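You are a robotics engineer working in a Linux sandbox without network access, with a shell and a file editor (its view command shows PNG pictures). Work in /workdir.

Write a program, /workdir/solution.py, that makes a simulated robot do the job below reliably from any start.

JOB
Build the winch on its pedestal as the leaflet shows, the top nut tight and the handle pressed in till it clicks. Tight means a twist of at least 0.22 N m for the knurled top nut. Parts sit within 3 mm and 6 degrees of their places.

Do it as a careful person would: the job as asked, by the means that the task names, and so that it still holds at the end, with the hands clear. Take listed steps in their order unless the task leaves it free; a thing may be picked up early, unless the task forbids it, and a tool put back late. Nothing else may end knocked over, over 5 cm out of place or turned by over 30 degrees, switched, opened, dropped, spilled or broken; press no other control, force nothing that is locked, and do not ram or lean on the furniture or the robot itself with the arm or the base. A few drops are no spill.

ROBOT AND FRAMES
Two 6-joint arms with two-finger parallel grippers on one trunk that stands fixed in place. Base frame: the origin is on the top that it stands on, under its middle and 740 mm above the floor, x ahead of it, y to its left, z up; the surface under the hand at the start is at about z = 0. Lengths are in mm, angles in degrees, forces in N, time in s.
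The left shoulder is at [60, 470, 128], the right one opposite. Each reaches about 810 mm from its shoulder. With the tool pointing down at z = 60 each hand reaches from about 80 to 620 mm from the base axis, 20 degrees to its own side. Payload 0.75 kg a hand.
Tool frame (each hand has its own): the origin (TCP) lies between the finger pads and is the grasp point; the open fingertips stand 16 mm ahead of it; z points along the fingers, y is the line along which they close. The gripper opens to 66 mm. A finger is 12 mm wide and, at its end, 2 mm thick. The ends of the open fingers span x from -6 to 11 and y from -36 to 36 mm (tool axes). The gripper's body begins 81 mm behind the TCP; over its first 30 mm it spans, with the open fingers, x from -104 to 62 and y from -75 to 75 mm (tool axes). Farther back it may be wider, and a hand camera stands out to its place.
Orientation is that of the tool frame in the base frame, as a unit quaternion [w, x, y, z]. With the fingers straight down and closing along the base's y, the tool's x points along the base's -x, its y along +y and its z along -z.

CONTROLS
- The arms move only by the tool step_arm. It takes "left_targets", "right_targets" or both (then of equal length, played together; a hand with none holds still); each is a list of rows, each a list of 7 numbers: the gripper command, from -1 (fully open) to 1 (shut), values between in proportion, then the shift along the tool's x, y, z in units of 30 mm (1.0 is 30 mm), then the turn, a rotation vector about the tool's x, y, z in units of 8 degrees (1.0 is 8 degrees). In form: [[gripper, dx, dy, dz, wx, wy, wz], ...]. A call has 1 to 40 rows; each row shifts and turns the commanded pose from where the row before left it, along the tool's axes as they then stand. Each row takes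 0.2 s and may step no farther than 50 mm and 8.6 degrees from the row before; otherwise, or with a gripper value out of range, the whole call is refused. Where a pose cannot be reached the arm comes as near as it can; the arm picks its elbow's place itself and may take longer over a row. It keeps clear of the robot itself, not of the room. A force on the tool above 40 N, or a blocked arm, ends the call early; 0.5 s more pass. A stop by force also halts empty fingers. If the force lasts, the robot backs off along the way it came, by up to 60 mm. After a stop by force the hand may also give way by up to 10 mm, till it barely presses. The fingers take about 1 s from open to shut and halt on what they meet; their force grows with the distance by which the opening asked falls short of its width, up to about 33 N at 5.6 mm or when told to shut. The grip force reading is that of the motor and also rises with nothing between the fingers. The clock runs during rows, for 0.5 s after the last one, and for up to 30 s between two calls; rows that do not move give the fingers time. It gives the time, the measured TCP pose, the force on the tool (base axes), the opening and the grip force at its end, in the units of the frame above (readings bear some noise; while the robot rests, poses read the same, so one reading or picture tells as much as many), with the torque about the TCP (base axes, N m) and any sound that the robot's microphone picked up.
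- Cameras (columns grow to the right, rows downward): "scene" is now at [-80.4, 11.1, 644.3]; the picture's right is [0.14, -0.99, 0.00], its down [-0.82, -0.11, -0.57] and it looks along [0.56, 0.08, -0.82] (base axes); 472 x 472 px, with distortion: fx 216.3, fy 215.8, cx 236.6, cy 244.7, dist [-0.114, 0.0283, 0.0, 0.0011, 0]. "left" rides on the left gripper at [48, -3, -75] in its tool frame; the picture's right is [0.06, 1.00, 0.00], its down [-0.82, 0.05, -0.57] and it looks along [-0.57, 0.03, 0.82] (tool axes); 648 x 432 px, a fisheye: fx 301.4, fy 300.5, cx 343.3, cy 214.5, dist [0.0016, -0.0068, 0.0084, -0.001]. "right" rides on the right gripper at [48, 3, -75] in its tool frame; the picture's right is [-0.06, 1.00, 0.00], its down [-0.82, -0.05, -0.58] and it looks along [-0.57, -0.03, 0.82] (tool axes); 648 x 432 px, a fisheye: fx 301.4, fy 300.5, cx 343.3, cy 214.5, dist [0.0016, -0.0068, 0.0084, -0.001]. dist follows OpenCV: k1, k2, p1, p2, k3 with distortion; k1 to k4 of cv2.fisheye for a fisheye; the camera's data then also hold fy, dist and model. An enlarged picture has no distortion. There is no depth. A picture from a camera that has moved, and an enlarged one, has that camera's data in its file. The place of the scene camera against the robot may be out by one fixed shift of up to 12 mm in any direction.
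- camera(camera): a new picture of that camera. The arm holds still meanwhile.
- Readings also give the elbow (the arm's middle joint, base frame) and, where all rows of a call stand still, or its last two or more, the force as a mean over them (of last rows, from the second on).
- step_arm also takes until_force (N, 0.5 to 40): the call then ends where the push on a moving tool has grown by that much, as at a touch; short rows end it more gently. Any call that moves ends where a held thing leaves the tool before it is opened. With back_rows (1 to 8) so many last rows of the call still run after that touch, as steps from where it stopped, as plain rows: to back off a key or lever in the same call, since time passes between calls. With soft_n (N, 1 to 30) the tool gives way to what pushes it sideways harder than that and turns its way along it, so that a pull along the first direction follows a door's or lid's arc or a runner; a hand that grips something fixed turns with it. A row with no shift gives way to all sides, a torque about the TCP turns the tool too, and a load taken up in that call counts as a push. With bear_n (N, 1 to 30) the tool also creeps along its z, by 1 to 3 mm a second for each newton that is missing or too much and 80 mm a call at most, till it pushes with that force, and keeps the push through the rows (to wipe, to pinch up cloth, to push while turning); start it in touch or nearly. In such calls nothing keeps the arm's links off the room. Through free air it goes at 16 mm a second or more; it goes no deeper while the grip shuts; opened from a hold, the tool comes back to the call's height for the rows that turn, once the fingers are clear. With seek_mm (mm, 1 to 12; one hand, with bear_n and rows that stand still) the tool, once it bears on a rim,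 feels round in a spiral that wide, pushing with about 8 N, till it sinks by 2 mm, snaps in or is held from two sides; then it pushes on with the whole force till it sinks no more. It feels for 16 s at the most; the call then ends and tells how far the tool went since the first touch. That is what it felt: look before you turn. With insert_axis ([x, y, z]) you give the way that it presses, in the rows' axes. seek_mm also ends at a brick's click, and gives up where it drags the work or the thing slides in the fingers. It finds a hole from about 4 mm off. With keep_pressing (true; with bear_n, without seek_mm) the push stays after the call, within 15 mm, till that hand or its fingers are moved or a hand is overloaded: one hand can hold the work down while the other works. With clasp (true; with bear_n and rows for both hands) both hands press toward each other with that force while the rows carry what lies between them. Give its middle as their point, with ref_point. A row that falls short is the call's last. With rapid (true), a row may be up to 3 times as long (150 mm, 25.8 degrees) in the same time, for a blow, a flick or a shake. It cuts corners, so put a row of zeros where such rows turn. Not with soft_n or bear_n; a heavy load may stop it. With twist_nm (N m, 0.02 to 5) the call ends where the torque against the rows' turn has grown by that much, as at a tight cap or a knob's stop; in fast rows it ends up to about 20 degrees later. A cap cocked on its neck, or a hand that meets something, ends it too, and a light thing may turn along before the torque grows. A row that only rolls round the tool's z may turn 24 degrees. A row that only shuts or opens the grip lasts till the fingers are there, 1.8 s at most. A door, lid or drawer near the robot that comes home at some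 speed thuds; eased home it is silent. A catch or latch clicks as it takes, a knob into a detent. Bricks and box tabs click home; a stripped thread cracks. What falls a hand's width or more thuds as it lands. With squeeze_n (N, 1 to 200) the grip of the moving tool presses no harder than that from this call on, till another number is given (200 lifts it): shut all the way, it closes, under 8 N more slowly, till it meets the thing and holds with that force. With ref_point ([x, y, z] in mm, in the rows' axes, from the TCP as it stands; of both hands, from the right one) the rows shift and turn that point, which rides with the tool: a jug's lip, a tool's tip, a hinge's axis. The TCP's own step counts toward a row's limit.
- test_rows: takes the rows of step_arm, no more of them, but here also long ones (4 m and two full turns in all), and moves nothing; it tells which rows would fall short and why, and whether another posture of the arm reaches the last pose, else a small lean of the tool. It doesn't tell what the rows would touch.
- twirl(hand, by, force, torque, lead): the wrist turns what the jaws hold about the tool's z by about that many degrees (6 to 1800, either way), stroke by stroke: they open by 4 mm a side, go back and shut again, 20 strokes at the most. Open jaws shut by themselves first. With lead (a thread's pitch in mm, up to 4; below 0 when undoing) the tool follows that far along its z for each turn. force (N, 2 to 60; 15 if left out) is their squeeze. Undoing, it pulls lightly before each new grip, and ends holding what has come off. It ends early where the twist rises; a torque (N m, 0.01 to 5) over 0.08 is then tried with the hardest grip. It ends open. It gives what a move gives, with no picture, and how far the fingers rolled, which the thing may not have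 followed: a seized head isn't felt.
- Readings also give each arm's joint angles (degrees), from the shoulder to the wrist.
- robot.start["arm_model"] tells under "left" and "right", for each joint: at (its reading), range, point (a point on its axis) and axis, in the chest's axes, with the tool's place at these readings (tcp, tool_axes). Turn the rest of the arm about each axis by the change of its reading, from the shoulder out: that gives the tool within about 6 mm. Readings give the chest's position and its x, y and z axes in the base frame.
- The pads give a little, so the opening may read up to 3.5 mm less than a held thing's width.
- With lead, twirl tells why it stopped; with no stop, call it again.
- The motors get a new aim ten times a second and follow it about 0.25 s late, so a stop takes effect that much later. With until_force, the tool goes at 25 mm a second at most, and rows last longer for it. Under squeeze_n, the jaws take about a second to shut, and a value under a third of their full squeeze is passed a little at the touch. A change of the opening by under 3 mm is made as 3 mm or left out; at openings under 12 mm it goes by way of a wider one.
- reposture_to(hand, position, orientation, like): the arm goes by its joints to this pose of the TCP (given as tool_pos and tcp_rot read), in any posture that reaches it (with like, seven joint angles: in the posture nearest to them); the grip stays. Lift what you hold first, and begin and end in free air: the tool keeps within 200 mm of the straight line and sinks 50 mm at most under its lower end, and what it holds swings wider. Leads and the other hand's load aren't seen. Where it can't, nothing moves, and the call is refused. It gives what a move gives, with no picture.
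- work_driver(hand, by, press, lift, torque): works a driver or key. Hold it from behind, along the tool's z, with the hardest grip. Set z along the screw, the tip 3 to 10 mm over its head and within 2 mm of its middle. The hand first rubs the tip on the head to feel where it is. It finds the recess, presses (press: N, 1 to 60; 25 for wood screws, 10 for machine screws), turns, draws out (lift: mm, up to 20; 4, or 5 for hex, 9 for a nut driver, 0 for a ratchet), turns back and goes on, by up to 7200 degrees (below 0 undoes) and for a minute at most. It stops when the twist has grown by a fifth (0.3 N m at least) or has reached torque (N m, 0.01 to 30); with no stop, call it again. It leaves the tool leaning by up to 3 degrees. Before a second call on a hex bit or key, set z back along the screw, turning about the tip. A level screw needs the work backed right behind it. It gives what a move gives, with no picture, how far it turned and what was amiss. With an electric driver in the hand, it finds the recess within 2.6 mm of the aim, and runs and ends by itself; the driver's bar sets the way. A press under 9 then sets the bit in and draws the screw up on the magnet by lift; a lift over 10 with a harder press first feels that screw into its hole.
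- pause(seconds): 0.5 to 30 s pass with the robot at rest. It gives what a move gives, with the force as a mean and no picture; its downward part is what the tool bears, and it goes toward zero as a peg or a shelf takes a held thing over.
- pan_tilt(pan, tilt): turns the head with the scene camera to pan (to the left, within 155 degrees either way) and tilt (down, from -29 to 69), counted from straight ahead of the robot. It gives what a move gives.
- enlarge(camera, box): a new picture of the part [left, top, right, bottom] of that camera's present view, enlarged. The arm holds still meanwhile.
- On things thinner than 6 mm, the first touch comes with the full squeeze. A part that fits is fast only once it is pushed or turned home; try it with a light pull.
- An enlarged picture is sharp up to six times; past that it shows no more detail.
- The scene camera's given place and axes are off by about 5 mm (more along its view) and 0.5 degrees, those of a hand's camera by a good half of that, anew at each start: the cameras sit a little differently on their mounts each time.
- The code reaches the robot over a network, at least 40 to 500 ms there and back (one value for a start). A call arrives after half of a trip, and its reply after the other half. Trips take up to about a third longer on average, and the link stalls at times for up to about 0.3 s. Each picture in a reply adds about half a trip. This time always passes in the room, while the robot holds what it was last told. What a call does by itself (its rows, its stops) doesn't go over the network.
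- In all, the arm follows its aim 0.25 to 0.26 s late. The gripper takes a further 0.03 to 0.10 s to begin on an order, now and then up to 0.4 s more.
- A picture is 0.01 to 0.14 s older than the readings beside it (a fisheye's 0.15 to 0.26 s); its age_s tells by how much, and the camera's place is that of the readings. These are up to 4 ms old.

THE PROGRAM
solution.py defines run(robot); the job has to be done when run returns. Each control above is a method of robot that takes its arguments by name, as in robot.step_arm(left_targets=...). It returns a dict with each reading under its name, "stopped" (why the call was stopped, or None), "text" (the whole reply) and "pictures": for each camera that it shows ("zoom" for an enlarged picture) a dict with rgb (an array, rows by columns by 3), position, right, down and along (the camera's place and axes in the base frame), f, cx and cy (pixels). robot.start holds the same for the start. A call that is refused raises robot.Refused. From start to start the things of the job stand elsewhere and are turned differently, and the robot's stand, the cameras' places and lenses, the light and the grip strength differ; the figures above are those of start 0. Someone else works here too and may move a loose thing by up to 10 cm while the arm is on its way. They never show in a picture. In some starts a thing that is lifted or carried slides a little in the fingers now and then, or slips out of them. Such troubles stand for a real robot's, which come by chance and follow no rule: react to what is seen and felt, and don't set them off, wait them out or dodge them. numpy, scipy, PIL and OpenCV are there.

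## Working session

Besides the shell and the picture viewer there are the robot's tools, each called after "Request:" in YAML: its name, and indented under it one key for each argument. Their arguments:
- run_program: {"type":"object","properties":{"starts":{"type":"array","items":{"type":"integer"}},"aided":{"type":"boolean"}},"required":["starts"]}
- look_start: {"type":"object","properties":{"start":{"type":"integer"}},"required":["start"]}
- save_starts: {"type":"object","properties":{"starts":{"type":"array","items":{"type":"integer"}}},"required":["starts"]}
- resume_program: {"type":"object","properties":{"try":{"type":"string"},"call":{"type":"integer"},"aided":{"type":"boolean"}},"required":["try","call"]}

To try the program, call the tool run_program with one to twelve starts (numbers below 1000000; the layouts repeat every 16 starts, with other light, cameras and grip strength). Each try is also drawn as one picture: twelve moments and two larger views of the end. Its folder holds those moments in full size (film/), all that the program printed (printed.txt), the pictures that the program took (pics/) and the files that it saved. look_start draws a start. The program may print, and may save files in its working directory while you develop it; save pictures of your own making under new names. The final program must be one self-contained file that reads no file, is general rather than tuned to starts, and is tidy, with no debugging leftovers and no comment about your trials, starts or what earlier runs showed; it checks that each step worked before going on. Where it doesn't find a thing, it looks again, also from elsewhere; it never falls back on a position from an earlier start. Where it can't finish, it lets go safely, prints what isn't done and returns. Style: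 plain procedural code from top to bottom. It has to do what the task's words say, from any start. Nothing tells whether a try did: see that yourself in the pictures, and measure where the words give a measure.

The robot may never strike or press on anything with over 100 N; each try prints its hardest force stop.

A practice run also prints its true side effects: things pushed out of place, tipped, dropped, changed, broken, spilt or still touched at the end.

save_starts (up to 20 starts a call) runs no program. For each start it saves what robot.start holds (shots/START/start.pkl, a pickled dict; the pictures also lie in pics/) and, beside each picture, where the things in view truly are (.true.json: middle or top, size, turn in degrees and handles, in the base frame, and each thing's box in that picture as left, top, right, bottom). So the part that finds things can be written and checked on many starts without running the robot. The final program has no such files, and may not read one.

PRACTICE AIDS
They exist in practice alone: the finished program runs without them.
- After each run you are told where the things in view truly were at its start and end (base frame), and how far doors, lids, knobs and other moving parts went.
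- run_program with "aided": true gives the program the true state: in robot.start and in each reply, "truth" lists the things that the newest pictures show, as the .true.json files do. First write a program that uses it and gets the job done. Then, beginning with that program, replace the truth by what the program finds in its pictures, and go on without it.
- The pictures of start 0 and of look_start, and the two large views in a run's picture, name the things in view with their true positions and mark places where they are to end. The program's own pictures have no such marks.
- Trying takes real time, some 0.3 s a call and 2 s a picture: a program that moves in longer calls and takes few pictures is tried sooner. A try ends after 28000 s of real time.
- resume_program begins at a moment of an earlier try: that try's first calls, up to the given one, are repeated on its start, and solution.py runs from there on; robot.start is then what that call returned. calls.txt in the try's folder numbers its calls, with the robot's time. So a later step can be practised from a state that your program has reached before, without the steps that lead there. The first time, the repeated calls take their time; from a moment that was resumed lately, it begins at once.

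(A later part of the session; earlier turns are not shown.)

```bash
cd /workdir && cat src/80_handle.py
```

```text
# ---------------------------------------------------------------- taking and putting

def face(h, point, ranges=(150, 190), elevations=(85, 70, 55), near=None, unlike=()):
    """Takes a hand to where its camera looks at a point, in a posture near the one given and from none of some
    places, and opens it there."""
    for farther in (0, 80):
        options = viewing_poses(h, point, np.add(ranges, farther), elevations)
        for eye in unlike:
            options = options[norm(camera_pose(h, options)[:, :3, 3] - eye, axis=1) > 0.5 * ranges[0]]
        if len(options):
            break
    else:
        raise Trouble('the %s camera cannot get a look' % h)
    eyes = camera_pose(h, options)[:, :3, 3] - point
    steep = eyes[:, 2] / norm(eyes, axis=1)
    near = ARM[h]['q'] if near is None else near
    travel(h, options[(abs(options - near).max(1) / 100 - 3 * steep + norm(eyes, axis=1) / 200).argmin()])
    set_fingers(h, 66)


def examine(h, thing, search):
    """Measures a resting part from where the hand is. Tells whether it is there."""
    found, share = refined([picture_of(h, thing, search + 4)], thing, search)
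    if share > 0.4:
        thing['pose'] = found
    return share > 0.4


def hold(h, thing, holds):
    """Notes what a hand holds, and its pose in the hand's frame."""
    balls = part_balls(thing['kind'])
    ARM[h].update(thing=thing, holds=holds, load=np.c_[carry(holds, balls[:, :3]), balls[:, 3]],
                  weight=KINDS[thing['kind']].get('weight', 0.05))
    thing.update(state='held', hand=h)


def part_with(h, at, state):
    """Notes that a hand no longer holds its part, and where that is."""
    ARM[h]['thing'].update(pose=at, state=state)
    ARM[h].update(thing=None, load=None, weight=0, bias=np.zeros(6))


def open_up(h, plan):
    """Lets go and draws the hand back."""
    set_fingers(h, min(ARM[h]['width'] + plan['give'], 66))
    withdraw(h, backed_off(plan, hand_pose(h), 30))


def look_closely(h, thing, near=None):
    """Measures a loose part from close by, in a posture near the one given; the long handle from two places.
    Returns how far it had been misjudged."""
    kind, before, pictures = thing['kind'], thing['pose'], []
    long = kind == 'handle'
    park(OTHER[h])
    for attempt in range(2 + long):
        face(h, carry(before, grip_point(kind)), (260, 320) if long else (150, 190), near=near,
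             unlike=[picture['pose'][:3, 3] for picture in pictures])
        pictures.append(picture_of(h, thing, 14 + 10 * long))
        note_keep(pictures[-1], long)  #D
        found, share = refined(pictures[-1 - long:], thing, 10) if attempt >= long else (before, 0)
        note('closely', kind, share, gap(before, found, grip_point(kind)))  #D
        if share > 0.4:
            thing['pose'] = found
            return gap(before, found, grip_point(kind))
    thing['state'] = 'lost'
    JOB['absent'].append((kind, before[:3, 3]))
    raise Trouble('the %s is not where it was' % kind)


def grasp(h, thing, plan):
    """Shuts a hand on a resting part."""
    kind = thing['kind']

    def goal(back=0):
        return backed_off(plan, gripping(thing, thing['pose'] @ plan['spin'], plan), back)
    set_fingers(h, plan['opening'])
    travel(h, joints_for(h, goal(30)))
    if not examine(h, thing, 4) and thing['state'] == 'loose':
        thing['state'] = 'loose' if kind == 'handle' else 'lost'
        raise Trouble('the %s is not under the hand' % kind)
    glide(h, goal(KINDS[kind]['bite'] + 5))
    settle(h, goal(KINDS[kind]['bite'] + 4), (3, 0, 14), 1.5, 2, tries=3)
    glide(h, goal(1.5))
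    settle(h, goal(), (3, 0, 14), 0.7, 0.7, 1.0)
    if kind in ('pin', 'pawl') and toppled(kind, thing['pose']):
        press_down(h, shift(0, 0, -2) @ goal(), (3, 0, 14))
    note('at grip', *DBG['settle'])  #D
    if norm(gap(goal(), hand_pose(h), (3, 0, 14))[:3]) > 3.5:
        withdraw(h, goal(30))
        raise Trouble('the fingers do not get round the %s' % kind)
    set_fingers(h, 0)
    note('gripped', kind, ARM[h]['width'], ARM[h]['reply'][h + '_finger_force'], gap(goal(), hand_pose(h)))  #D
    if not -4.5 < ARM[h]['width'] - plan['width'] < 3.5:
        open_up(h, plan)
        raise Trouble('the fingers did not shut well on the %s' % kind)


def take(h, thing, plan):
    kind = thing['kind']
    grasp(h, thing, plan)
    thing['pose'] = thing['pose'] @ plan['spin']
    holds = inv(hand_pose(h)) @ thing['pose']
    hold(h, thing, shift(0, -carry(holds @ plan['grip'], (3, 0, 10))[1], 0) @ holds)
    ARM[h]['plan'] = plan
    withdraw(h, shift(0, 0, lift_for(kind)) @ hand_pose(h))


def check_hold(h, thing):
    """Measures where a part sits in the fingers now."""
    kind, pads = thing['kind'], inv(ARM[h]['holds']) @ shift(3, 0, 10)
    swing = {'handle': 12, 'spindle': 40, 'drum': 12}.get(kind, 0)
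    variants = pads @ about(1, np.arange(-swing, swing + 1, 2)) @ inv(pads)
    if kind == 'gear':
        variants = about(2, np.arange(-10, 12, 2.5))
    spread = [3, 3, 3, 3, 3, 3 if 'alike' in KINDS[kind] else 0.01]
    found, share = measure([picture_of(h, thing, 6)], thing, spread, 3, variants)
    if share > 0.4:
        hold(h, thing, inv(hand_pose(h)) @ found)


def hand_over(h, thing, plan):
    """Holds a part out and passes it to the other hand."""
    g = OTHER[h]
    travel(h, joints_for(h, plan['meeting'] @ inv(ARM[h]['holds'])))
    check_hold(h, thing)
    offered = dict(thing, pose=pose_of(thing))
    grasp(g, offered, plan['onward'])
    part_with(h, plan['relay'], 'loose')
    hold(g, thing, inv(hand_pose(g)) @ offered['pose'])
    ARM[g]['plan'] = plan['onward']
    open_up(h, plan)
    park(h)


def sight_seat(h, step, seat):
    """A seat as this arm sees it from here, measured by the edges round about it."""
    carrier = built(step['on'])
    point = carry(seat, (0, 0, min(step['clear'], POST_TOP - seat[2, 3])))
    around = np.vstack([circle(30, z, point[:2], 12)[:, :3] for z in (point[2] + 5, point[2] - 15)])
    picture = snap(h, carry(inv(camera_pose(h, ARM[h]['q'])), around), 0)
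    spread, pivot = [4, 4, 3, 0.5, 0.5, 0.5 if carrier is JOB['base'] else 4], carry(inv(carrier['pose']), point)
    found, share = surest(measure([picture], carrier, spread, search, pivot=pivot) for search in (4, 0))
    if share < 0.35:
        return seat
    moved = found @ inv(carrier['pose'])
    return shift(*carry(moved, point) - point) @ seat @ about(2, heading(moved[:, 0]))


def spot(h, thing):
    """The other hand's camera looks from two sides at how a held part stands to the one that it goes over."""
    g, kind = OTHER[h], thing['kind']
    below = built(KINDS[kind]['over'])
    mouth = carry(below['pose'], grip_point(below['kind']))
    top = carry(pose_of(thing), (0, 0, height_of(kind)))[2]
    around = np.vstack([circle(radius_of(kind) + 26, z, mouth[:2], 12)[:, :3] for z in (mouth[2] - 25, top + 6)])
    set_fingers(g, 66)
    options = viewing_poses(g, around.mean(0), np.array((150, 220)) + (top - mouth[2]) / 2, (8, 18, 28, 38), 12)
    rays = camera_pose(g, options)[:, :3, 3] - mouth
    holder = arm_balls(h, ARM[h]['q'][None], ARM[h]['width'])[0]
    sights = [mouth + np.outer(np.linspace(0.2, 1, 17), ray) for ray in rays]
    blocked = np.array([(cdist(sight, holder[:, :3]) - holder[:, 3]).min() < 25 for sight in sights])
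    cost = 100.0 * blocked + norm(rays, axis=1) / 100 + rays[:, 2] / 100
    across = abs(np.sin(np.radians(heading(rays)[:, None] - heading(rays))))
    far = abs(options[:, None] - options).max(2) + abs(options - ARM[g]['q']).max(1)[:, None]
    pairs, pictures = cost[:, None] + cost + far / 100 - 8 * across, []
    for k in np.unravel_index(pairs.argmin(), pairs.shape) if pairs.size else ():
        travel(g, options[k])
        picture = snap(g, carry(inv(camera_pose(g, ARM[g]['q'])), around), 0)
        found, share = measure([picture], below, [4, 4, 4, 0.01, 0.01, 0.01], 5)
        if share > 0.4:
            picture['pose'] = below['pose'] @ inv(found) @ picture['pose']
            pictures.append(picture)
    if pictures:
        found, share = measure(pictures, thing, [4, 4, 4, 2, 3, 2 if 'alike' in KINDS[kind] else 0.01], 8,
                               within=radius_of(kind) + 1)
        if share > 0.3:
            hold(h, thing, inv(hand_pose(h)) @ found)


def press_handle(h, thing, seat):
    """The other hand presses on the head of the held handle, harder and harder. Tells whether it clicked."""
    g = OTHER[h]
    arm, tip = ARM[g], (3, 0, 16)
    score, goal = press_option(g, thing, seat, ARM[h]['q'])
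    if score < -60:
        raise Trouble('no room to press the handle')
    set_fingers(g, 0)
    travel(g, joints_for(g, shift(0, 0, 30) @ goal))
    glide(g, shift(0, 0, 19) @ goal)
    settle(g, shift(0, 0, 18) @ goal, tip, 1, 2, 2, 5)
    hover, rest, JOB['clicked'] = arm['aim'], arm['force'][2], False
    for depth in range(4, 110, 4):
        stopped = play(g, [solve_chain(g, shift(0, 0, -depth) @ chain(g, hover)[2])] * 2)
        note('  push', depth, gap(goal, hand_pose(g), tip)[:3], arm['force'], ARM[h]['force'], gap(seat, pose_of(thing))[:3])  #D
        on_rim = gap(goal, hand_pose(g), tip)[2] > 7
        if stopped or JOB['clicked'] or arm['force'][2] - rest > (20 if on_rim else 42):
            break
    play(g, spaced(g, [arm['aim'], hover], 0.3) + [hover] * 2)
    withdraw(g, shift(0, 0, 45) @ goal)
    return JOB['clicked']


def press_down(h, goal, point, tries=4):
    """Lowers the hand toward a pose, pushing no more than lightly. Returns how far short it stays."""
    arm = ARM[h]
    free = arm['bias']
    rate = slopes(lambda q: carry(hand_pose(h, q), point), arm['q'])[1]
    for attempt in range(tries):
        short = gap(goal, hand_pose(h), point)[2]
        if short < 0.8:
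            break
        if creep(h, shift(0, 0, max(short - 3, 0)) @ goal, point, np.array([0.5, 0.5, 0.7, 0.8, 0.8, 0.8])):
            break
        wound = rate @ (arm['bias'] - free)
        arm['bias'] = free + (arm['bias'] - free) * min(1, 2.5 / (norm(wound) + 1e-9))
        note('  press', gap(goal, hand_pose(h), point), wound, ARM[h]['force'])  #D
    short = gap(goal, hand_pose(h), point)[2]
    if short > 1.5:
        arm['bias'] = free
    return short


def slide_down(h, goal, point):
    """Lowers the hand to a pose in stages, easing it on where it sticks. Returns how far short it stays."""
    short = gap(goal, hand_pose(h), point)[2]
    while short > 5:
        stage = shift(0, 0, max(short - 15, 2)) @ goal
        stopped = glide(h, stage, 0.15)
        note('  slide', gap(stage, hand_pose(h), point), ARM[h]['reply'][h + '_force'])  #D
        if stopped or gap(stage, hand_pose(h), point)[2] > 4 and press_down(h, stage, point) > 4:
            return gap(goal, hand_pose(h), point)[2]
        short = gap(goal, hand_pose(h), point)[2]
    return press_down(h, goal, point)


def put_in(h, thing, step, plan):
    """Brings a held part over its seat, looks, and lowers it; where it does not enter, it tries round about."""
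    arm, kind = ARM[h], thing['kind']
    seat = nominal = seat_of(step) @ about(2, plan['seat_spin'])
    entry, mouth = step['entry'], (0, 0, step['clear'] - step['entry'] if kind != 'ring' else 0)

    def hand_at(height, aside=(0, 0)):
        return shift(*aside, height) @ seat @ inv(arm['holds'])
    travel(h, joints_for(h, hand_at(step['clear'] + 14)))
    depth = max(entry - 5, plan['release']) if kind != 'handle' else 0
    for attempt, aside in enumerate(SEARCH_PATTERN if kind != 'handle' else SEARCH_PATTERN[:1] * 4):
        if attempt in (0, 1, 2, 8) or kind == 'handle':
            if attempt:
                glide(h, hand_at(step['clear'] + 12), 0.3)
            check_hold(h, thing)
            if 'over' in KINDS[kind]:
                settle(h, hand_at(step['clear'] + 9), arm['holds'][:3, 3], 2, 3, 1, 4)
                spot(h, thing)
            else:
                seat = sight_seat(h, step, nominal)
            if step['clear'] > entry:
                settle(h, hand_at(step['clear'] + 10), arm['holds'][:3, 3], 1.5, 3, 1, 4)
                slide_down(h, hand_at(entry + 6), arm['holds'][:3, 3])
        glide(h, hand_at(entry + 4, aside), 0.3)
        point = carry(arm['holds'], mouth)
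        settle(h, hand_at(entry + 2.5, aside), point, 0.4, 1.2, 0.7)
        note('over', *DBG['settle'])  #D
        if press_down(h, hand_at(depth, aside), point, 6 + 4 * (kind == 'handle')) < 1.5 or kind == 'handle':
            if kind != 'handle' or press_handle(h, thing, seat):
                break
    else:
        withdraw(h, hand_at(step['clear'] + 14))
        raise Trouble('the %s does not go in' % kind)
    note('in at attempt', attempt)  #D
    if depth > plan['release'] + 1:
        slide_down(h, hand_at(plan['release'], aside), point)
    part_with(h, nominal, 'built')
    thing['step'] = step
    open_up(h, plan)


def set_down(h, at):
    """Sets what a hand holds down at a resting pose."""
    arm, thing = ARM[h], ARM[h]['thing']
    travel(h, joints_for(h, shift(0, 0, lift_for(thing['kind'])) @ at @ inv(arm['holds'])))
    if not toppled(thing['kind'], at):
        check_hold(h, thing)
    goal, foot, over = at @ inv(arm['holds']), arm['holds'][:3, 3], 37 if thing['kind'] == 'handle' else 5
    glide(h, shift(0, 0, over + 2) @ goal, 0.3)
    settle(h, shift(0, 0, over) @ goal, foot, 1.5, 1.5, 1, 5)
    slide_down(h, shift(0, 0, -1) @ goal, foot)
    part_with(h, shift(*(pose_of(thing) - at)[:2, 3], 0) @ at, 'loose')
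    open_up(h, arm['plan'])


# ---------------------------------------------------------------- checking and turning built parts

def turn_in_thought(thing, angle):
    """Notes that a built part, with what it carries, has turned about its axis."""
    change = thing['pose'] @ about(2, angle) @ inv(thing['pose'])
    for other in JOB['things']:
        if other is thing or other['state'] == 'built' and other['step']['on'] == thing['kind']:
            other['pose'] = change @ other['pose']


def inspect(h, thing, in_view=True):
    """Tells whether a built part is on its seat, and notes how it is turned there."""
    kind, seat = thing['kind'], thing['pose']
    point, eyes = carry(seat, grip_point(kind)), []
    for attempt in range(4):
        try:
            if attempt or not in_view or kind in ('drum', 'handle'):
                face(h, point, (260, 320) if kind == 'handle' else (170, 220), (75, 60, 45), unlike=eyes)
        except Trouble:
            continue
        eyes.append(camera_pose(h, ARM[h]['q'])[:3, 3])
        seen = examine(h, thing, 6 if kind == 'drum' else 4)
        off, thing['pose'] = gap(seat, thing['pose']), seat
        note('inspect', kind, seen, off)  #D
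        if seen and norm(off[:3]) < 5:
            turn_in_thought(thing, off[5] * (kind in ('drum', 'feeder', 'handle')))
            return True
    return False


def stroke(thing, angle, lead=0, **options):
    """Grips a built part and turns it toward an angle, following a thread's lead. Returns the hand, how far it
    turned, and whether it was stopped."""
    plan = stroke_plan(thing, angle)
    note_plan(thing, plan)  #D
    h, seat = plan['hand'], thing['pose']
    park(OTHER[h])
    try:
        grasp(h, thing, plan)
    except Trouble:
        JOB['tried'].append(plan)
        raise
    finally:
        axis, thing['pose'] = thing['pose'], seat
    start, angles = hand_pose(h), np.linspace(0, plan['angle'], 2 + int(abs(plan['angle']) / 5))[1:]
    way = shift(0, 0, lead * angles / 360) @ axis @ about(2, angles) @ inv(axis) @ start
    stopped = follow(h, joints_for(h, way), 0.5, 2, **options)
    turned = gap(start, hand_pose(h))[5]
    note('stroke', thing['kind'], plan['angle'], turned, stopped, ARM[h]['force'], ARM[h]['reply'][h + '_moment'])  #D
    turn_in_thought(thing, turned)
    open_up(h, plan)
    return h, turned, bool(stopped)


def turn_to(thing, wanted):
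    """Turns a built part till its pictures show that it heads this way on the pedestal."""
    share = KINDS[thing['kind']]['alike'] / 360
    for attempt in range(8):
        angle = wrap((wanted - heading((inv(JOB['pedestal']) @ thing['pose'])[:, 0])) / share) * share
        if abs(angle) < 1.5 + 0.3 * attempt:
            return
        if not inspect(stroke(thing, angle)[0], thing):
            raise Trouble('the %s is not seen on its seat' % thing['kind'])
    raise Trouble('the %s does not turn to its place' % thing['kind'])


def tighten(nut):
    """Screws the nut down, stroke by stroke, till the twist stops the hand and stops it again at once."""
    stops = 0
    for attempt in range(40):
        h, turned, stopped = stroke(nut, -40 if stops else -130, THREAD_LEAD, twist_nm=NUT_TWIST)
        height = max(nut['pose'][2, 3] + THREAD_LEAD * turned / 360, NUT_TIGHT)
        nut['pose'] = shift(0, 0, height - nut['pose'][2, 3]) @ nut['pose']
        stops = stops + 1 if stopped else 0
        if stops > 1 and abs(turned) < 20:
            nut['pose'] = shift(0, 0, NUT_TIGHT - height) @ nut['pose']
            if inspect(h, nut):
                return
    raise Trouble('the nut does not get tight')


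# ---------------------------------------------------------------- the steps

def ways_in(thing, step):
    """The ways in which a hand can put a part in. The drum is turned if its pocket is out of reach."""
    places, carrier = place_options(thing, step), built(step['on'])
    if places or step['on'] != 'drum':
        return places
    for angle in [sign * size for size in range(20, 180, 15) for sign in (1, -1)]:
        turn_in_thought(carrier, angle)
        best = max([place['score'] for place in place_options(thing, step)], default=0)
        turn_in_thought(carrier, -angle)
        if best > 6:
            turn_to(carrier, heading((inv(JOB['pedestal']) @ carrier['pose'])[:, 0]) + angle)
            return place_options(thing, step)
    return places


def plan_for(loose, places):
    """The best plan for one of some like parts: straight to its seat, or else to a better place."""
    kind = loose[0]['kind']
    plan = best_of(direct_plan(thing, thing['pose'], places) for thing in loose)
    if plan and plan['ease'] < 12:
        return relay_plan(plan['thing'], places, plan['ease'] + 3, kind != 'spindle') or plan
    plan = plan or best_of(turnover_plan(thing) if inverted(kind, thing['pose'])
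                           else relay_plan(thing, places, 0, kind != 'spindle') for thing in loose)
    for thing in loose:
        if not plan and toppled(kind, thing['pose']):
            righting = [dict(grip, hand=h, score=0) for grip in grips_lying(kind, (50, -50)) for h in HANDS]
            plan = relay_plan(thing, righting, 0, False)
    return plan or best_of(unblocking_plan(thing) for thing in loose)


def choose(step):
    """A plan for a loose part of the step's kind, with less room round the hand if need be."""
    kind, JOB['margin'] = step['kind'], MARGINS[0]
    loose = [thing for thing in JOB['things'] if thing['kind'] == kind and thing['state'] == 'loose']
    if not loose:
        raise Trouble('no %s is to be seen' % kind)
    places = ways_in(loose[0], step)
    if not places:
        raise Trouble('no hand can reach the seat of the %s' % kind)
    for margin in MARGINS:
        JOB['margin'] = margin
        plan = plan_for(loose, places)
        if plan:
            return plan
    for thing in loose:
        thing['state'] = 'lost'
    raise Trouble('no hand can take the %s' % kind)


def fetch(plan):
    """Looks closely at a part, takes it, and sets it down again if the plan is to. Tells whether it is held."""
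    h, thing = plan['hand'], plan['thing']
    note_plan(thing, plan)  #D
    misjudged = look_closely(h, thing, joints_for(h, thing['pose'] @ plan['spin'] @ plan['grip']))
    if norm(misjudged[3:]) > 4 or norm(misjudged[:3]) > 4:
        score, plan['spin'] = pick_option(h, thing, thing['pose'], plan)
        if score < 0:
            return False
    JOB['tried'].append(plan)
    take(h, thing, plan)
    if 'meeting' in plan:
        hand_over(h, thing, plan)
    if 'relay' in plan:
        set_down(thing['hand'], plan['relay'])
        JOB['tried'].pop()
    return thing['state'] == 'held'


def make_way():
    """Moves the parts that the growing winch would shut in out into the open while they can still be taken."""
    centre = JOB['pedestal'][:2, 3]
    for thing in JOB['things']:
        if thing['state'] == 'loose' and thing['kind'] != 'drum' and norm(thing['pose'][:2, 3] - centre) < 200:
            JOB['fixtures'] = pedestal_blocks() + [block(*centre, radius, top) for radius, top in WINCH]
            best = max([taking['ease'] for taking in takings_of(thing)], default=0)
            JOB['fixtures'] = pedestal_blocks()
            plan = best < 8 and relay_plan(thing, None, best)
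            if plan:
                fetch(plan)


def is_done(step):
    return any(thing['state'] == 'built' and thing['step'] is step for thing in JOB['things'])


def fit_part(step):
    """Takes a part of the step's kind, by way of a better place if need be, and puts it on its seat."""
    for attempt in range(10):
        if is_done(step):
            return
        plan = choose(step)
        if fetch(plan):
            put_in(plan['hand'], plan['thing'], step, plan)
            if not inspect(plan['hand'], plan['thing']):
                plan['thing']['state'] = 'lost'
                raise Trouble('the %s is not on its seat' % step['kind'])
    raise Trouble('the %s cannot be brought in' % step['kind'])
```

```bash
cd /workdir && cat src/85_hunt.py src/65_survey.py
```

```text
# ---------------------------------------------------------------- finding a part that has fallen or been moved

def attitudes(kind):
    """Turns that cover all the ways in which a part may lie."""
    alike = KINDS[kind].get('alike')
    step, spins = (18, range(0, 360, 18)) if alike == 360 else (11.25, (0, 7.5, 15) if kind == 'gear' else (0,))
    return np.array([about(2, way) @ about(1, lean) @ about(2, spin)
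                     for lean in np.arange(0, 91 if kind in EITHER_WAY_UP else 181, step)
                     for way in np.linspace(0, 360, 1 + int(360 / step * np.sin(np.radians(lean))), endpoint=False)
                     for spin in spins])


def spread_edges(picture, thing, at, spacing):
    """A thing's pose in a camera's frame, its visible edges, about so far apart in the picture, and their weight."""
    seen = inv(picture['pose']) @ at
    edges = visible_edges(thing, at, inv(seen)[:3, 3])
    cells = np.round(project(picture, carry(seen, edges[:, :3])) / picture['scale'] / spacing)
    edges = edges[np.unique(cells @ (1, 1000), return_index=True)[1]]
    return seen, edges, len(edges) ** 0.25


def rough_poses(pictures, thing, point, cell):
    """The few poses of a part, in any attitude and up to 20 cells from a point, that match some pictures best."""
    kind = thing['kind']
    poses = shift(*point) @ attitudes(kind) @ shift(*-middle_of(kind))
    grid = cell * np.array(list(itertools.product(range(-20, 21), repeat=3)))
    slides = [pixels(picture, point + grid) - pixels(picture, point) for picture in pictures]
    scores, cells = np.zeros(len(poses)), {}
    for k, at in enumerate(poses):
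        total = 0
        for index, picture in enumerate(pictures):
            seen, edges, weight = spread_edges(picture, thing, at, 3 * cell)
            match, shrink = match_map(picture, seen, edges, 30 * cell * picture['scale'])
            if index not in cells:
                cells[index] = np.clip(np.round(slides[index] / shrink).astype(int) + len(match) // 2, 0,
                                       len(match) - 1) @ (1, len(match))
            total = total + weight * match.ravel()[cells[index]]
        scores[k], poses[k] = total.max(), shift(*grid[total.argmax()]) @ at
    scores *= np.interp(sunk(thing, poses), (2, 8), (1, 0.3))
    axes, best = poses[:, :3, (0 if KINDS[kind].get('alike') == 360 else 2):3], []
    for attempt in range(16 if kind == 'pawl' else 10):
        best.append(scores.argmax())
        scores[norm(axes - axes[best[-1]], axis=(1, 2)) < 0.3] = -9
    return poses[best]


def sunk(thing, at):
    """How deep the most of a part at this pose would be inside other things."""
    points = carry(at, part_balls(thing['kind'])[:, :3])
    return -np.median(distances(np.insert(points, 3, 0, axis=-1), known_blocks(thing)), axis=-1)


def polished(pictures, thing, at, cell):
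    """A rough pose improved by ever smaller random trials, and how well it matches."""
    middle, random = shift(*middle_of(thing['kind'])), np.random.default_rng(0)
    for fine, step in itertools.product((cell, cell / 2, cell / 4), (1.2, 0.8, 0.5, 0.3)):
        x = random.normal(size=(6, 120)) * (np.arange(120) > 0) * fine * step
        turns = x[3:] * 80 / size_of(thing['kind'])
        tries = at @ middle @ shift(*x[:3]) @ tumbled(*turns) @ inv(middle)
        matches = np.zeros(len(tries))
        for picture in pictures:
            _, edges, weight = spread_edges(picture, thing, at, 3 * fine)
            matches += weight * match_poses(picture, inv(picture['pose']) @ tries, edges, fine * picture['scale'])
        at = tries[matches.argmax()]
    return at, matches.max()


def landed(kind, at):
    """A part's pose, raised or lowered onto the top or the pedestal if it is near to either."""
    gaps = np.array(LEVELS) - carry(at, part_balls(kind)[:, :3])[:, 2].min()
    lower = gaps[abs(gaps).argmin()]
    return shift(0, 0, lower * (abs(lower) < 6)) @ at


def shows_step(pictures, at):
    """Whether the feeder's ring stands out over the root of its arm, as it does on its upper side alone."""
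    arc = circle(22.7, 9, count=120)[np.r_[-5:5]]
    return any(np.median(nearest_edges(picture, *edge_pixels(picture, inv(picture['pose']) @ at, arc), 8)[1]) > 0.014
               for picture in pictures)


def any_pose(pictures, thing, point):
    """The pose of a part that may lie anyhow round a point, from pictures from two sides, and the share of its edges
    met. Where it can be, the part is taken to lie squarely, and on the top or on the pedestal."""
    kind, middle = thing['kind'], middle_of(thing['kind'])
    cell, spin = max(size_of(kind) / 21, 0.6), 12 if 'alike' in KINDS[kind] else 0.01
    for picture in pictures:
        picture['scale'] = picture['f'] / carry(inv(picture['pose']), point)[2]
    searches = [(point, cell)] + [(point + (0, 0, 30), 2)] * (kind in ('spindle', 'drum'))
    at = surest(polished(pictures, thing, at, fine) for centre, fine in searches
                for at in rough_poses(pictures, thing, centre, fine))[0]
    at, share = measure(pictures, dict(thing, pose=at), [6, 6, 6, 12, 12, spin], pivot=middle)
    square = landed(kind, squared(kind, at))
    tilt, turns = (3, (0,)) if abs(square[2, 2]) < 0.5 else (0.01, np.arange(-9, 10, 3) * (spin > 1))
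    square, square_share = surest(measure(pictures, dict(thing, pose=square), [6, 6, 6, tilt, tilt, spin], search,
                                          about(2, turns), middle) for search in (3, 0))
    if square_share > share - 0.1:
        at, share = square, max(share, square_share)
    if kind == 'feeder' and abs(at[2, 2]) > 0.7:
        at = at @ upturned(kind) if at[2, 2] < 0 else at
        at = at if shows_step(pictures, at) else at @ upturned(kind)
        at, share = measure(pictures, dict(thing, pose=at), [1, 1, 1, 0.01, 0.01, 3], pivot=middle)
    return landed(kind, at), share * (sunk(thing, at) < 5)


def traces_of(views, thing):
    """Points where some overviews show a blob of a part's colour that no known thing explains, the likeliest first."""
    kind, blocks = thing['kind'], known_blocks()
    colour, rest = PAINT[kind][0], min(radius_of(kind), height_of(kind) / 2)
    warm = pedestal_blocks() + furniture_blocks(('rack', 'stand')) if colour not in ('brass', 'yellow') else []
    points = np.stack(np.meshgrid(np.arange(-50, 750, 4.0), np.arange(-570, 700, 4.0),
                                  rest + np.array([0, 10, 20, 30, 45, 70, 100, 130, 160, POST_TOP])), -1).reshape(-1, 3)
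    apart = distances(np.insert(points, 3, 0, axis=1), blocks)
    points = points[(apart > -3) & (apart < rest + 8)]
    points = np.resize(points, (len(points) // 1000 + 1, 1000, 3))
    blur = 0.55 * MAP_SCALE * np.sqrt(radius_of(kind) * size_of(kind))
    total, seen = 0, 0.5
    for view in views:
        free = np.float32(free_pixels(view, [b for b in blocks if b not in warm]))
        anything = np.float32(0.7) * colour_map(view, 'not mat') * free_pixels(view, blocks)
        layers = np.dstack([np.maximum(colour_map(view, colour) * free, anything) / 255, free])
        near, around = (cv2.GaussianBlur(layers, (0, 0), sigma) for sigma in (blur, 2 * blur + 12))
        spots = pixels(view, points)
        weight = sample(near[..., 1], spots)
        total = total + weight * sample(near[..., 0] - around[..., 0] / (around[..., 1] + 0.05), spots)
        seen = seen + weight
    points = points.reshape(-1, 3)
    merit = (total / seen).ravel() * np.interp(norm(points[:, :2] - thing['pose'][:2, 3], axis=1), (60, 300), (1, 0.6))
    for name, place in JOB['absent']:
        merit[norm(points - place, axis=1) < 15 * (name == kind)] *= 0.3
    traces = []
    while merit.max() > 0.02 and len(traces) < 5:
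        traces.append(points[merit.argmax()])
        merit[norm(points[:, :2] - traces[-1][:2], axis=1) < max(size_of(kind), 15)] = 0
    return traces


def pin_down(thing, point, least):
    """Looks closely from two sides for a part that may lie anyhow round a point. Tells whether it is there."""
    kind, size = thing['kind'], size_of(thing['kind'])
    h, pictures = 'left' if point[1] > 0 else 'right', []
    around = np.vstack([circle(1.4 * size + 18, point[2] + z, point[:2], 12)[:, :3] for z in (-15, 15)])
    park(OTHER[h])
    for attempt in range(2):
        face(h, point, np.array((130, 170)) + 2 * size, unlike=[picture['pose'][:3, 3] for picture in pictures])
        pictures.append(snap(h, carry(inv(camera_pose(h, ARM[h]['q'])), around), 0))
        note_keep(pictures[-1], True)  #D
    at, share = any_pose(pictures, thing, point)
    note('pin down', kind, point, carry(at, middle_of(kind)), 'lean', lean_of(at), 'share', share)  #D
    twins = [other for other in JOB['things'] if other['kind'] == kind and other['state'] in ('loose', 'built')
             and norm(carry(other['pose'], middle_of(kind)) - carry(at, middle_of(kind))) < 6]
    if share < 0.4 or twins:
        JOB['absent'].append((kind, point))
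    elif share > least:
        thing.update(pose=at, state='loose')
    return thing['state'] == 'loose'


def fell_in(thing):
    """Tells whether a part that was lost over the seat of the present step has come to rest on it."""
    step = STEPS[JOB['done']]
    if step['kind'] != thing['kind'] or is_done(step):
        return False
    last, seat = thing['pose'], seat_of(step)
    if norm((last - seat)[:2, 3]) < 40 and last[2, 3] > seat[2, 3] - 5:
        h = 'left' if seat[1, 3] > 0 else 'right'
        park(OTHER[h])
        turn = heading((inv(seat) @ last)[:, 0]) * (step['kind'] != 'pawl')
        thing.update(pose=seat @ about(2, turn), state='built', step=step)
        if not inspect(h, thing, False):
            thing.update(pose=last, state='lost')
    return thing['state'] == 'built'


def lost_things():
    return [thing for thing in JOB['things'] if thing['state'] == 'lost']


def fear_lost():
    """Whatever is lost may lie anywhere, also on top of the post."""
    size = max([size_of(thing['kind']) if thing['kind'] != 'handle' else 70 for thing in lost_things()], default=0)
    anywhere = [block(300, 0, 5, 1.7 * size, 0, 600, 800),
                block(*JOB['pedestal'][:2, 3], 15 + size / 2, POST_TOP + size)]
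    JOB['feared'] = anywhere if size else []


def hunt():
    """Looks for the lost parts: round where they were last seen, on their seats, and then all over the top."""
    first = [thing['pose'][:2, 3] + aside for thing in lost_things()[:1] for aside in ((0, 0), (70, 70), (-70, -70))]
    views = []
    for lookouts, least in [(first, 0.65)] + ROUNDS:
        views += tour(lookouts) if lost_things() else []
        for thing in lost_things():
            below = carry(thing['pose'], middle_of(thing['kind'])) - (0, 0, 0.4 * size_of(thing['kind']))
            for point in traces_of(views, thing) + [below] if thing['kind'] != 'handle' else ():
                with contextlib.suppress(Trouble):
                    if pin_down(thing, point, least - 0.12):
                        break
            if thing['state'] == 'lost':
                fell_in(thing)
        recognise(views, least)
        if views: note_views(views)  #D
# ---------------------------------------------------------------- surveying the top

def overview(h, point):
    """A picture of the top round a point as if a hand's camera looked straight down, made of enlarged ones."""
    at = camera_pose(h, ARM[h]['q'])
    xs, ys = (np.arange(v + VIEW_REACH, v - VIEW_REACH, -1 / MAP_SCALE) for v in point[:2])
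    total, weights = np.zeros((len(xs), len(ys), 3), np.float32), np.zeros((len(xs), len(ys), 1), np.float32)
    for rows, columns in itertools.product((slice(len(xs) // 2 + 20), slice(len(xs) // 2 - 20, None)), repeat=2):
        picture = snap(h, carry(inv(at), [(xs[rows][i], ys[columns][j], 0) for i in (0, -1) for j in (0, -1)]), 0)
        free = np.uint8(uncovered(picture, np.dstack(np.meshgrid(*map(np.arange, picture['rgb'].shape[1::-1]))), 1))
        weight = np.minimum(cv2.distanceTransform(free, cv2.DIST_L1, 3), 30)
        layers = top_view(picture, np.dstack([picture['rgb'], weight]).astype(np.float32), xs[rows], ys[columns], 0)
        total[rows, columns] += layers[..., :3] * layers[..., 3:]
        weights[rows, columns] += layers[..., 3:]
    x, y, z = at[:3, 3]
    return dict(rgb=np.uint8(total / np.maximum(weights, 1e-6) + 0.5), fingers=np.uint8(weights[..., 0] < 1), camera=h,
                pose=shift(x, y, z) @ about(2, -90) @ about(0, 180), f=z * MAP_SCALE,
                cx=(ys[0] - y) * MAP_SCALE, cy=(xs[0] - x) * MAP_SCALE)


def tour(lookouts):
    """Overviews of the top round some points, each by the nearer hand."""
    views = []
    for x, y in lookouts:
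        h = 'left' if y > 0 else 'right'
        try:
            park(OTHER[h])
            face(h, np.array([x, y, 0]), (460,), (85, 75, 65, 55))
        except Trouble:
            continue
        views.append(overview(h, (x, y)))
    return views


def colour_map(view, colour):
    """How much each pixel of an overview looks like a colour, from 0 to 255."""
    if colour not in view:
        level = tones(dict(view))
        mat = (view['fingers'] == 0) & (level[..., 1] < -0.08)
        usual = np.median(level[mat], 0) if mat.any() else np.zeros(3, np.float32)
        mat = np.float32(mat & (norm((level - usual)[..., 1:], axis=2) < 0.1))[..., None]
        level -= (cv2.blur(level * mat, (91, 91)) + 1e-3 * usual) / (cv2.blur(mat, (91, 91))[..., None] + 1e-3)
        for name, (mean, spread) in COLOURS.items():
            unlike = 1 - np.exp(-0.5 * (((level - np.float32(mean)) / np.float32(spread)) ** 2).sum(2))
            view[name] = np.uint8(255 * (unlike if name == 'not mat' else 1 - unlike ** 2))
    return view[colour]


def cropped(view, points):
    """The part of an overview round some points."""
    spots = pixels(view, points)
    (left, top), (right, bottom) = np.clip([spots.min(0) - 50, spots.max(0) + 50], 0, None).astype(int)
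    return dict(view, rgb=view['rgb'][top:bottom, left:right], fingers=view['fingers'][top:bottom, left:right],
                cx=view['cx'] - left, cy=view['cy'] - top)


def outline_of(kind, grow):
    """The outline of a piece of furniture, grown by so much, as pairs of points at its foot and top."""
    if kind == 'leaflet':
        points = carry(about(1, -63), polygon(both_sides([(-grow, 210 + grow), (99, 210 + grow)]), 0, 8)[:, :3])
        return np.stack([points[points[:, 2] < 80]] * 2, 1)
    blocks = np.array(FURNITURE[kind], float)
    halves = blocks[:, 3:5] + 0.85 * blocks[:, 5:6]
    pairs = np.vstack([np.stack([polygon(b[:2] + (half + grow) * both_sides([(1, 1), (-1, 1)]), z, 10)[:, :3]
                                 for z in (0, b[6])], 1) for b, half in zip(blocks, halves) if half[1] > 5])
    return pairs[((abs(pairs[:, :1, :2] - blocks[:, :2]) - halves).max(2).min(1) > 3) | (grow < 0)]


def pattern_of(kind, lying):
    """Where a thing shows a colour and where it shows none: the colour, a weight, and rows of points of which the least
    coloured counts."""
    if kind in FURNITURE:
        colour = 'white' if kind == 'leaflet' else 'wood'
        return [(colour, 1, outline_of(kind, -3).reshape(-1, 1, 3)), (colour, -1, outline_of(kind, 4))]
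    if kind == 'handle':
        knob = np.vstack([circle(10, z, (KNOB, 0), 4) for z in (48, 60, 80, 100, 115)])[:, None, :3]
        bar = np.array([[(x, 0, 21 + 0.08 * x)] for x in range(20, 180, 16)]
                       + [[(x, 0, z)] for x in (-9, 9) for z in (8, 22)])
        beside = np.array([[(x, 18 * s, 21 + 0.08 * x), (x, 0, 21 + 0.08 * x + 16 * s), (x, 0, 21 + 0.08 * x - 16 * s)]
                           for x in (40, 90, 140) for s in (-1, 1)] + [[(-22, 0, 22)] * 3])
        return [('red', 0.6, knob), ('steel', 0.5, bar), ('steel', -0.3, beside),
                ('red', -0.2, np.array([[(KNOB, 0, 130)], [(KNOB, 0, 30)]]))]
    (colour, *rings), radius, height = PAINT[kind], radius_of(kind), height_of(kind)
    if lying:
        box = both_sides([(1, 1), (-1, 1)])
        inside, outside = (carry(shift(0, 0, height / 2) @ about(0, 90), polygon(box * size, 0, height / 4)[:, :3])
                           for size in ((radius / 2, height / 2 - 2), (radius + 3, height / 2 + 3)))
        return [(colour, 1, inside[:, None]), ('not mat', -1, outside[:, None])]
    if kind == 'pawl':
        inside, outside = (polygon(both_sides(PAWL_TOP) * size, 14, 4)[:, None, :3]
                           for size in ((0.8, 0.5), (1.3, 1.9)))
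        return [(colour, 1, inside), ('not mat', -1, outside)]
    inside = [circle(r, z, count=12) for r, z in rings] + [segment((28, 0, 4), (50, 0, 4))] * (kind == 'feeder')
    outside = [circle(radius + 3, z, count=12)[:, :3] for z in (height * (kind == 'pin'), height)]
    return [(colour, 1, np.vstack(inside)[:, None, :3]), ('not mat', -1, np.stack(outside, 1))]


def grounded(kind, poses):
    """Poses raised or lowered till the part just touches the top."""
    balls = part_balls(kind)
    return shift(0, 0, (balls[:, 3] - carry(poses, balls[:, :3])[..., 2]).max(-1)) @ poses


def ways_to_rest(kind, lying):
    turns = about(2, np.arange(0, 360, 6 if kind in FURNITURE else 15))
    if kind == 'handle':
        rolls, pitches = np.meshgrid(np.arange(-180, 180, 15), np.arange(-15, 16, 7.5))
        return grounded(kind, (turns[:, None, None] @ about(1, pitches) @ about(0, rolls)).reshape(-1, 4, 4))
    if lying:
        return grounded(kind, turns @ about(0, 90))
    return turns if kind in ('pawl', 'feeder', *FURNITURE) else turns[:1]


def colour_match(views, pattern, poses):
    """How well the free parts of some overviews show a thing's pattern at each of these poses."""
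    if len(poses) > 2000:
        return np.concatenate([colour_match(views, pattern, half) for half in np.array_split(poses, 2)])
    total = 0
    for colour, weight, points in pattern:
        places = carry(poses, points.reshape(-1, 3))
        value, count = 0.002, 0.01
        for view in views:
            spots = pixels(view, places)
            free = sample(view['free'], spots)
            value, count = value + free * sample(colour_map(view, colour), spots) / 255, count + free
        total = total + weight * (value / count).reshape(len(poses), len(points), -1).min(2).mean(1)
    return total


def likely_poses(view, others, kind, lying, count):
    """The poses in which a thing's pattern best matches an overview, and some others with it, each with its match."""
    pattern, rests, random = pattern_of(kind, lying), ways_to_rest(kind, lying), np.random.default_rng(0)
    colour, _, points = pattern[0]
    marks = np.vstack([points[::3, 0] for *_, points in pattern])
    freedom = np.array([1, 1, *[0.7 * (kind == 'handle')] * 3, 60 / np.ptp(marks)])
    rows, columns = np.nonzero((colour_map(view, colour) * view['free'])[::3, ::3] > 150)
    if not len(rows):
        return []
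    spots = random.integers(len(rows), size=min(3 * len(rows) * len(rests), 20000))
    rests = random.choice(rests, len(spots))
    eye, anchors = view['pose'][:3, 3], carry(rests, random.choice(points, len(spots)))[:, 0]
    rays = np.c_[view['cy'] - 3 * rows[spots], view['cx'] - 3 * columns[spots]] / view['f']
    poses = shift(*(eye[:2] + rays * (eye[2] - anchors[:, 2:]) - anchors[:, :2]).T, 0) @ rests
    poses = poses[np.argsort(-colour_match([view], pattern, poses))[:1000]]
    matches = colour_match([view] + others, pattern, poses)
    poses, found = poses[np.argsort(-matches)[:(matches > 0.2).sum()]], []
    while len(poses) and len(found) < count:
        best = poses[0]
        for size in (12, 8, 6, 4, 4, 3, 3, 2, 2, 1, 0.5)[6 * (np.ptp(marks) < 150):]:
            x, y, z, *angles = size * freedom[:, None] * random.normal(size=(6, 100)) * (np.arange(100) > 0)
            middle = shift(*carry(best, marks.mean(0)))
            tries = shift(x, y, z) @ middle @ tumbled(*angles) @ inv(middle) @ best
            matches = colour_match([view] + others, pattern, tries)
            best = tries[matches.argmax()]
        found.append((matches.max(), best))
        for done in (poses[0], best):
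            poses = poses[norm(carry(poses, marks.mean(0)) - carry(done, marks.mean(0)), axis=1) > 15]
    return found


def free_pixels(view, blocks):
    """The pixels of an overview that neither the fingers nor these obstacles cover."""
    free = np.zeros_like(view['fingers'])
    cv2.fillConvexPoly(free, pixels(view, WORK_AREA).astype(np.int32), 1)
    free = np.pad((free > view['fingers'])[1:-1, 1:-1], 1).astype(np.uint8)
    for x, y, turn, length, width, radius, top in blocks:
        rim = circle(radius + 2, 0, count=16)[:, :3]
        rim += np.sign(rim) * (length, width, 0)
        outline = carry(shift(x, y, np.array([0, min(top, 0.8 * view['pose'][2, 3])])) @ about(2, turn), rim)
        cv2.fillConvexPoly(free, cv2.convexHull(pixels(view, outline.reshape(-1, 3)).astype(np.int32)), 0)
    return free


def strange_pixels(view):
    """The free pixels of an overview that show something big which is not the mat."""
    other = np.uint8(colour_map(view, 'not mat') > 180) & view['free']
    return cv2.morphologyEx(other, cv2.MORPH_OPEN, np.ones((int(45 * MAP_SCALE),) * 2, np.uint8))


def missing(kind):
    if kind in FURNITURE:
        return kind not in JOB['furniture']
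    return sum(thing['kind'] == kind and thing['state'] == 'lost' for thing in JOB['things'])


def sightings_of(views, kind):
    """Where some overviews may show a thing of a kind, each with its merit: by the colours, for a part by its edges
    too, and more if a second overview agrees."""
    long, guesses, found = kind in ('handle', *FURNITURE), [], []
    for view in views:
        others = [other for other in views if other is not view and long]
        for lying in (False, True)[kind == 'spindle':1 + (kind in ('pin', 'spindle'))]:
            guesses += [(*guess, view) for guess in likely_poses(view, others, kind, lying, 1 + missing(kind))]
    if long:
        return [(match + 0.3 * (kind in FURNITURE), kind, at) for match, at, _ in guesses]
    guesses = sorted(guesses, key=lambda guess: -guess[0])[:8 + 6 * missing(kind)]
    if kind in IN_RACK and 'rack' in JOB['furniture']:
        guesses += [(0.7, JOB['furniture']['rack'] @ shift(0, y, z) @ about(0, roll), view)
                    for y, z, roll in IN_RACK[kind] for view in views]
    for match, at, view in guesses:
        points = carry(at, part_balls(kind)[:, :3])
        if uncovered(view, pixels(view, points)).mean() > 0.7:
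            at, share = refined([cropped(view, points)], dict(kind=kind, pose=at, state='loose'), 6)
            note('guess', kind, at[:3, 3], lean_of(at), match, share)  #D
            found.append(((match + share) / 2, at, view))
    agreeing = [[second for second, place, other in found if other is not view and norm((place - at)[:3, 3]) < 10]
                for _, at, view in found]
    return [(0.6 * merit + 0.4 * min(max(seconds + [merit - 0.15]), merit), kind, at)
            for (merit, at, _), seconds in zip(found, agreeing)]


def times_absent(kind, point):
    """How often a kind of part has been looked for in vain at a point."""
    near = 45 if kind == 'handle' else 8
    return sum(kind == name and norm((point - place)[:2]) < near for name, place in JOB['absent'])


def recognise(views, least):
    """Notes those of the missing things that some overviews show. The best seen has the first claim to its place."""
    for group in BIGGEST_FIRST:
        for view in views if any(missing(kind) for kind in group) else ():
            view['free'] = free_pixels(view, furniture_blocks(['leaflet']) if 'handle' in group else known_blocks())
            if group in BIGGEST_FIRST[-2:]:
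                view['free'] &= 1 - cv2.dilate(strange_pixels(view), np.ones((int(30 * MAP_SCALE),) * 2, np.uint8))
        finds, claimed = [find for kind in group if missing(kind) for find in sightings_of(views, kind)], []
        finds = [(merit - 0.15 * times_absent(kind, at[:3, 3]), kind, at) for merit, kind, at in finds]
        for merit, kind, at in sorted(finds, key=lambda find: -find[0]):
            if merit > least and kind in FURNITURE:
                JOB['furniture'].setdefault(kind, at)
            elif merit > least and missing(kind):
                middle = carry(at, middle_of(kind))
                if all(norm((middle - other)[:2]) > radius + 8 for other, radius in claimed):
                    note('find', kind, middle, lean_of(at), merit)  #D
                    claimed.append((middle, max(radius_of(kind), 15 * toppled(kind, at))))
                    thing = next(thing for thing in JOB['things'] if thing['kind'] == kind and thing['state'] == 'lost')
                    thing.update(pose=at, state='loose')
                    thing['merit'] = merit  #D


def strange_blocks(views):
    """Obstacles for the places where every overview that takes them in shows something big and unknown."""
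    cells = np.array([(x, y, 0) for x in range(200, 780, 30) for y in range(-560, 700, 30)], float)
    seen = strange = 0
    for view in views:
        view['free'], spots = free_pixels(view, known_blocks()), pixels(view, cells[None])
        seen, strange = seen + sample(view['free'], spots)[0], strange + sample(strange_pixels(view), spots)[0]
    return [block(x, y, 25, 200) for x, y, _ in cells[(seen > 0) & (strange == seen)]]


def unsurveyed(height, far):
    """Obstacles for a top that has not been looked over: what lies on it, and what may stand beyond far."""
    return [block(300, 0, 5, height, 0, 600, 800), block(far + 250, 0, 5, 280, 0, 250, 800)]


def survey():
    """Looks for the things all over the top, and again from other places while parts are missing."""
    views = []
    for lookouts, least in ROUNDS:
        if lost_things():
            views += tour(lookouts)
            recognise(views, least)
            note_views(views)  #D
    return views
```

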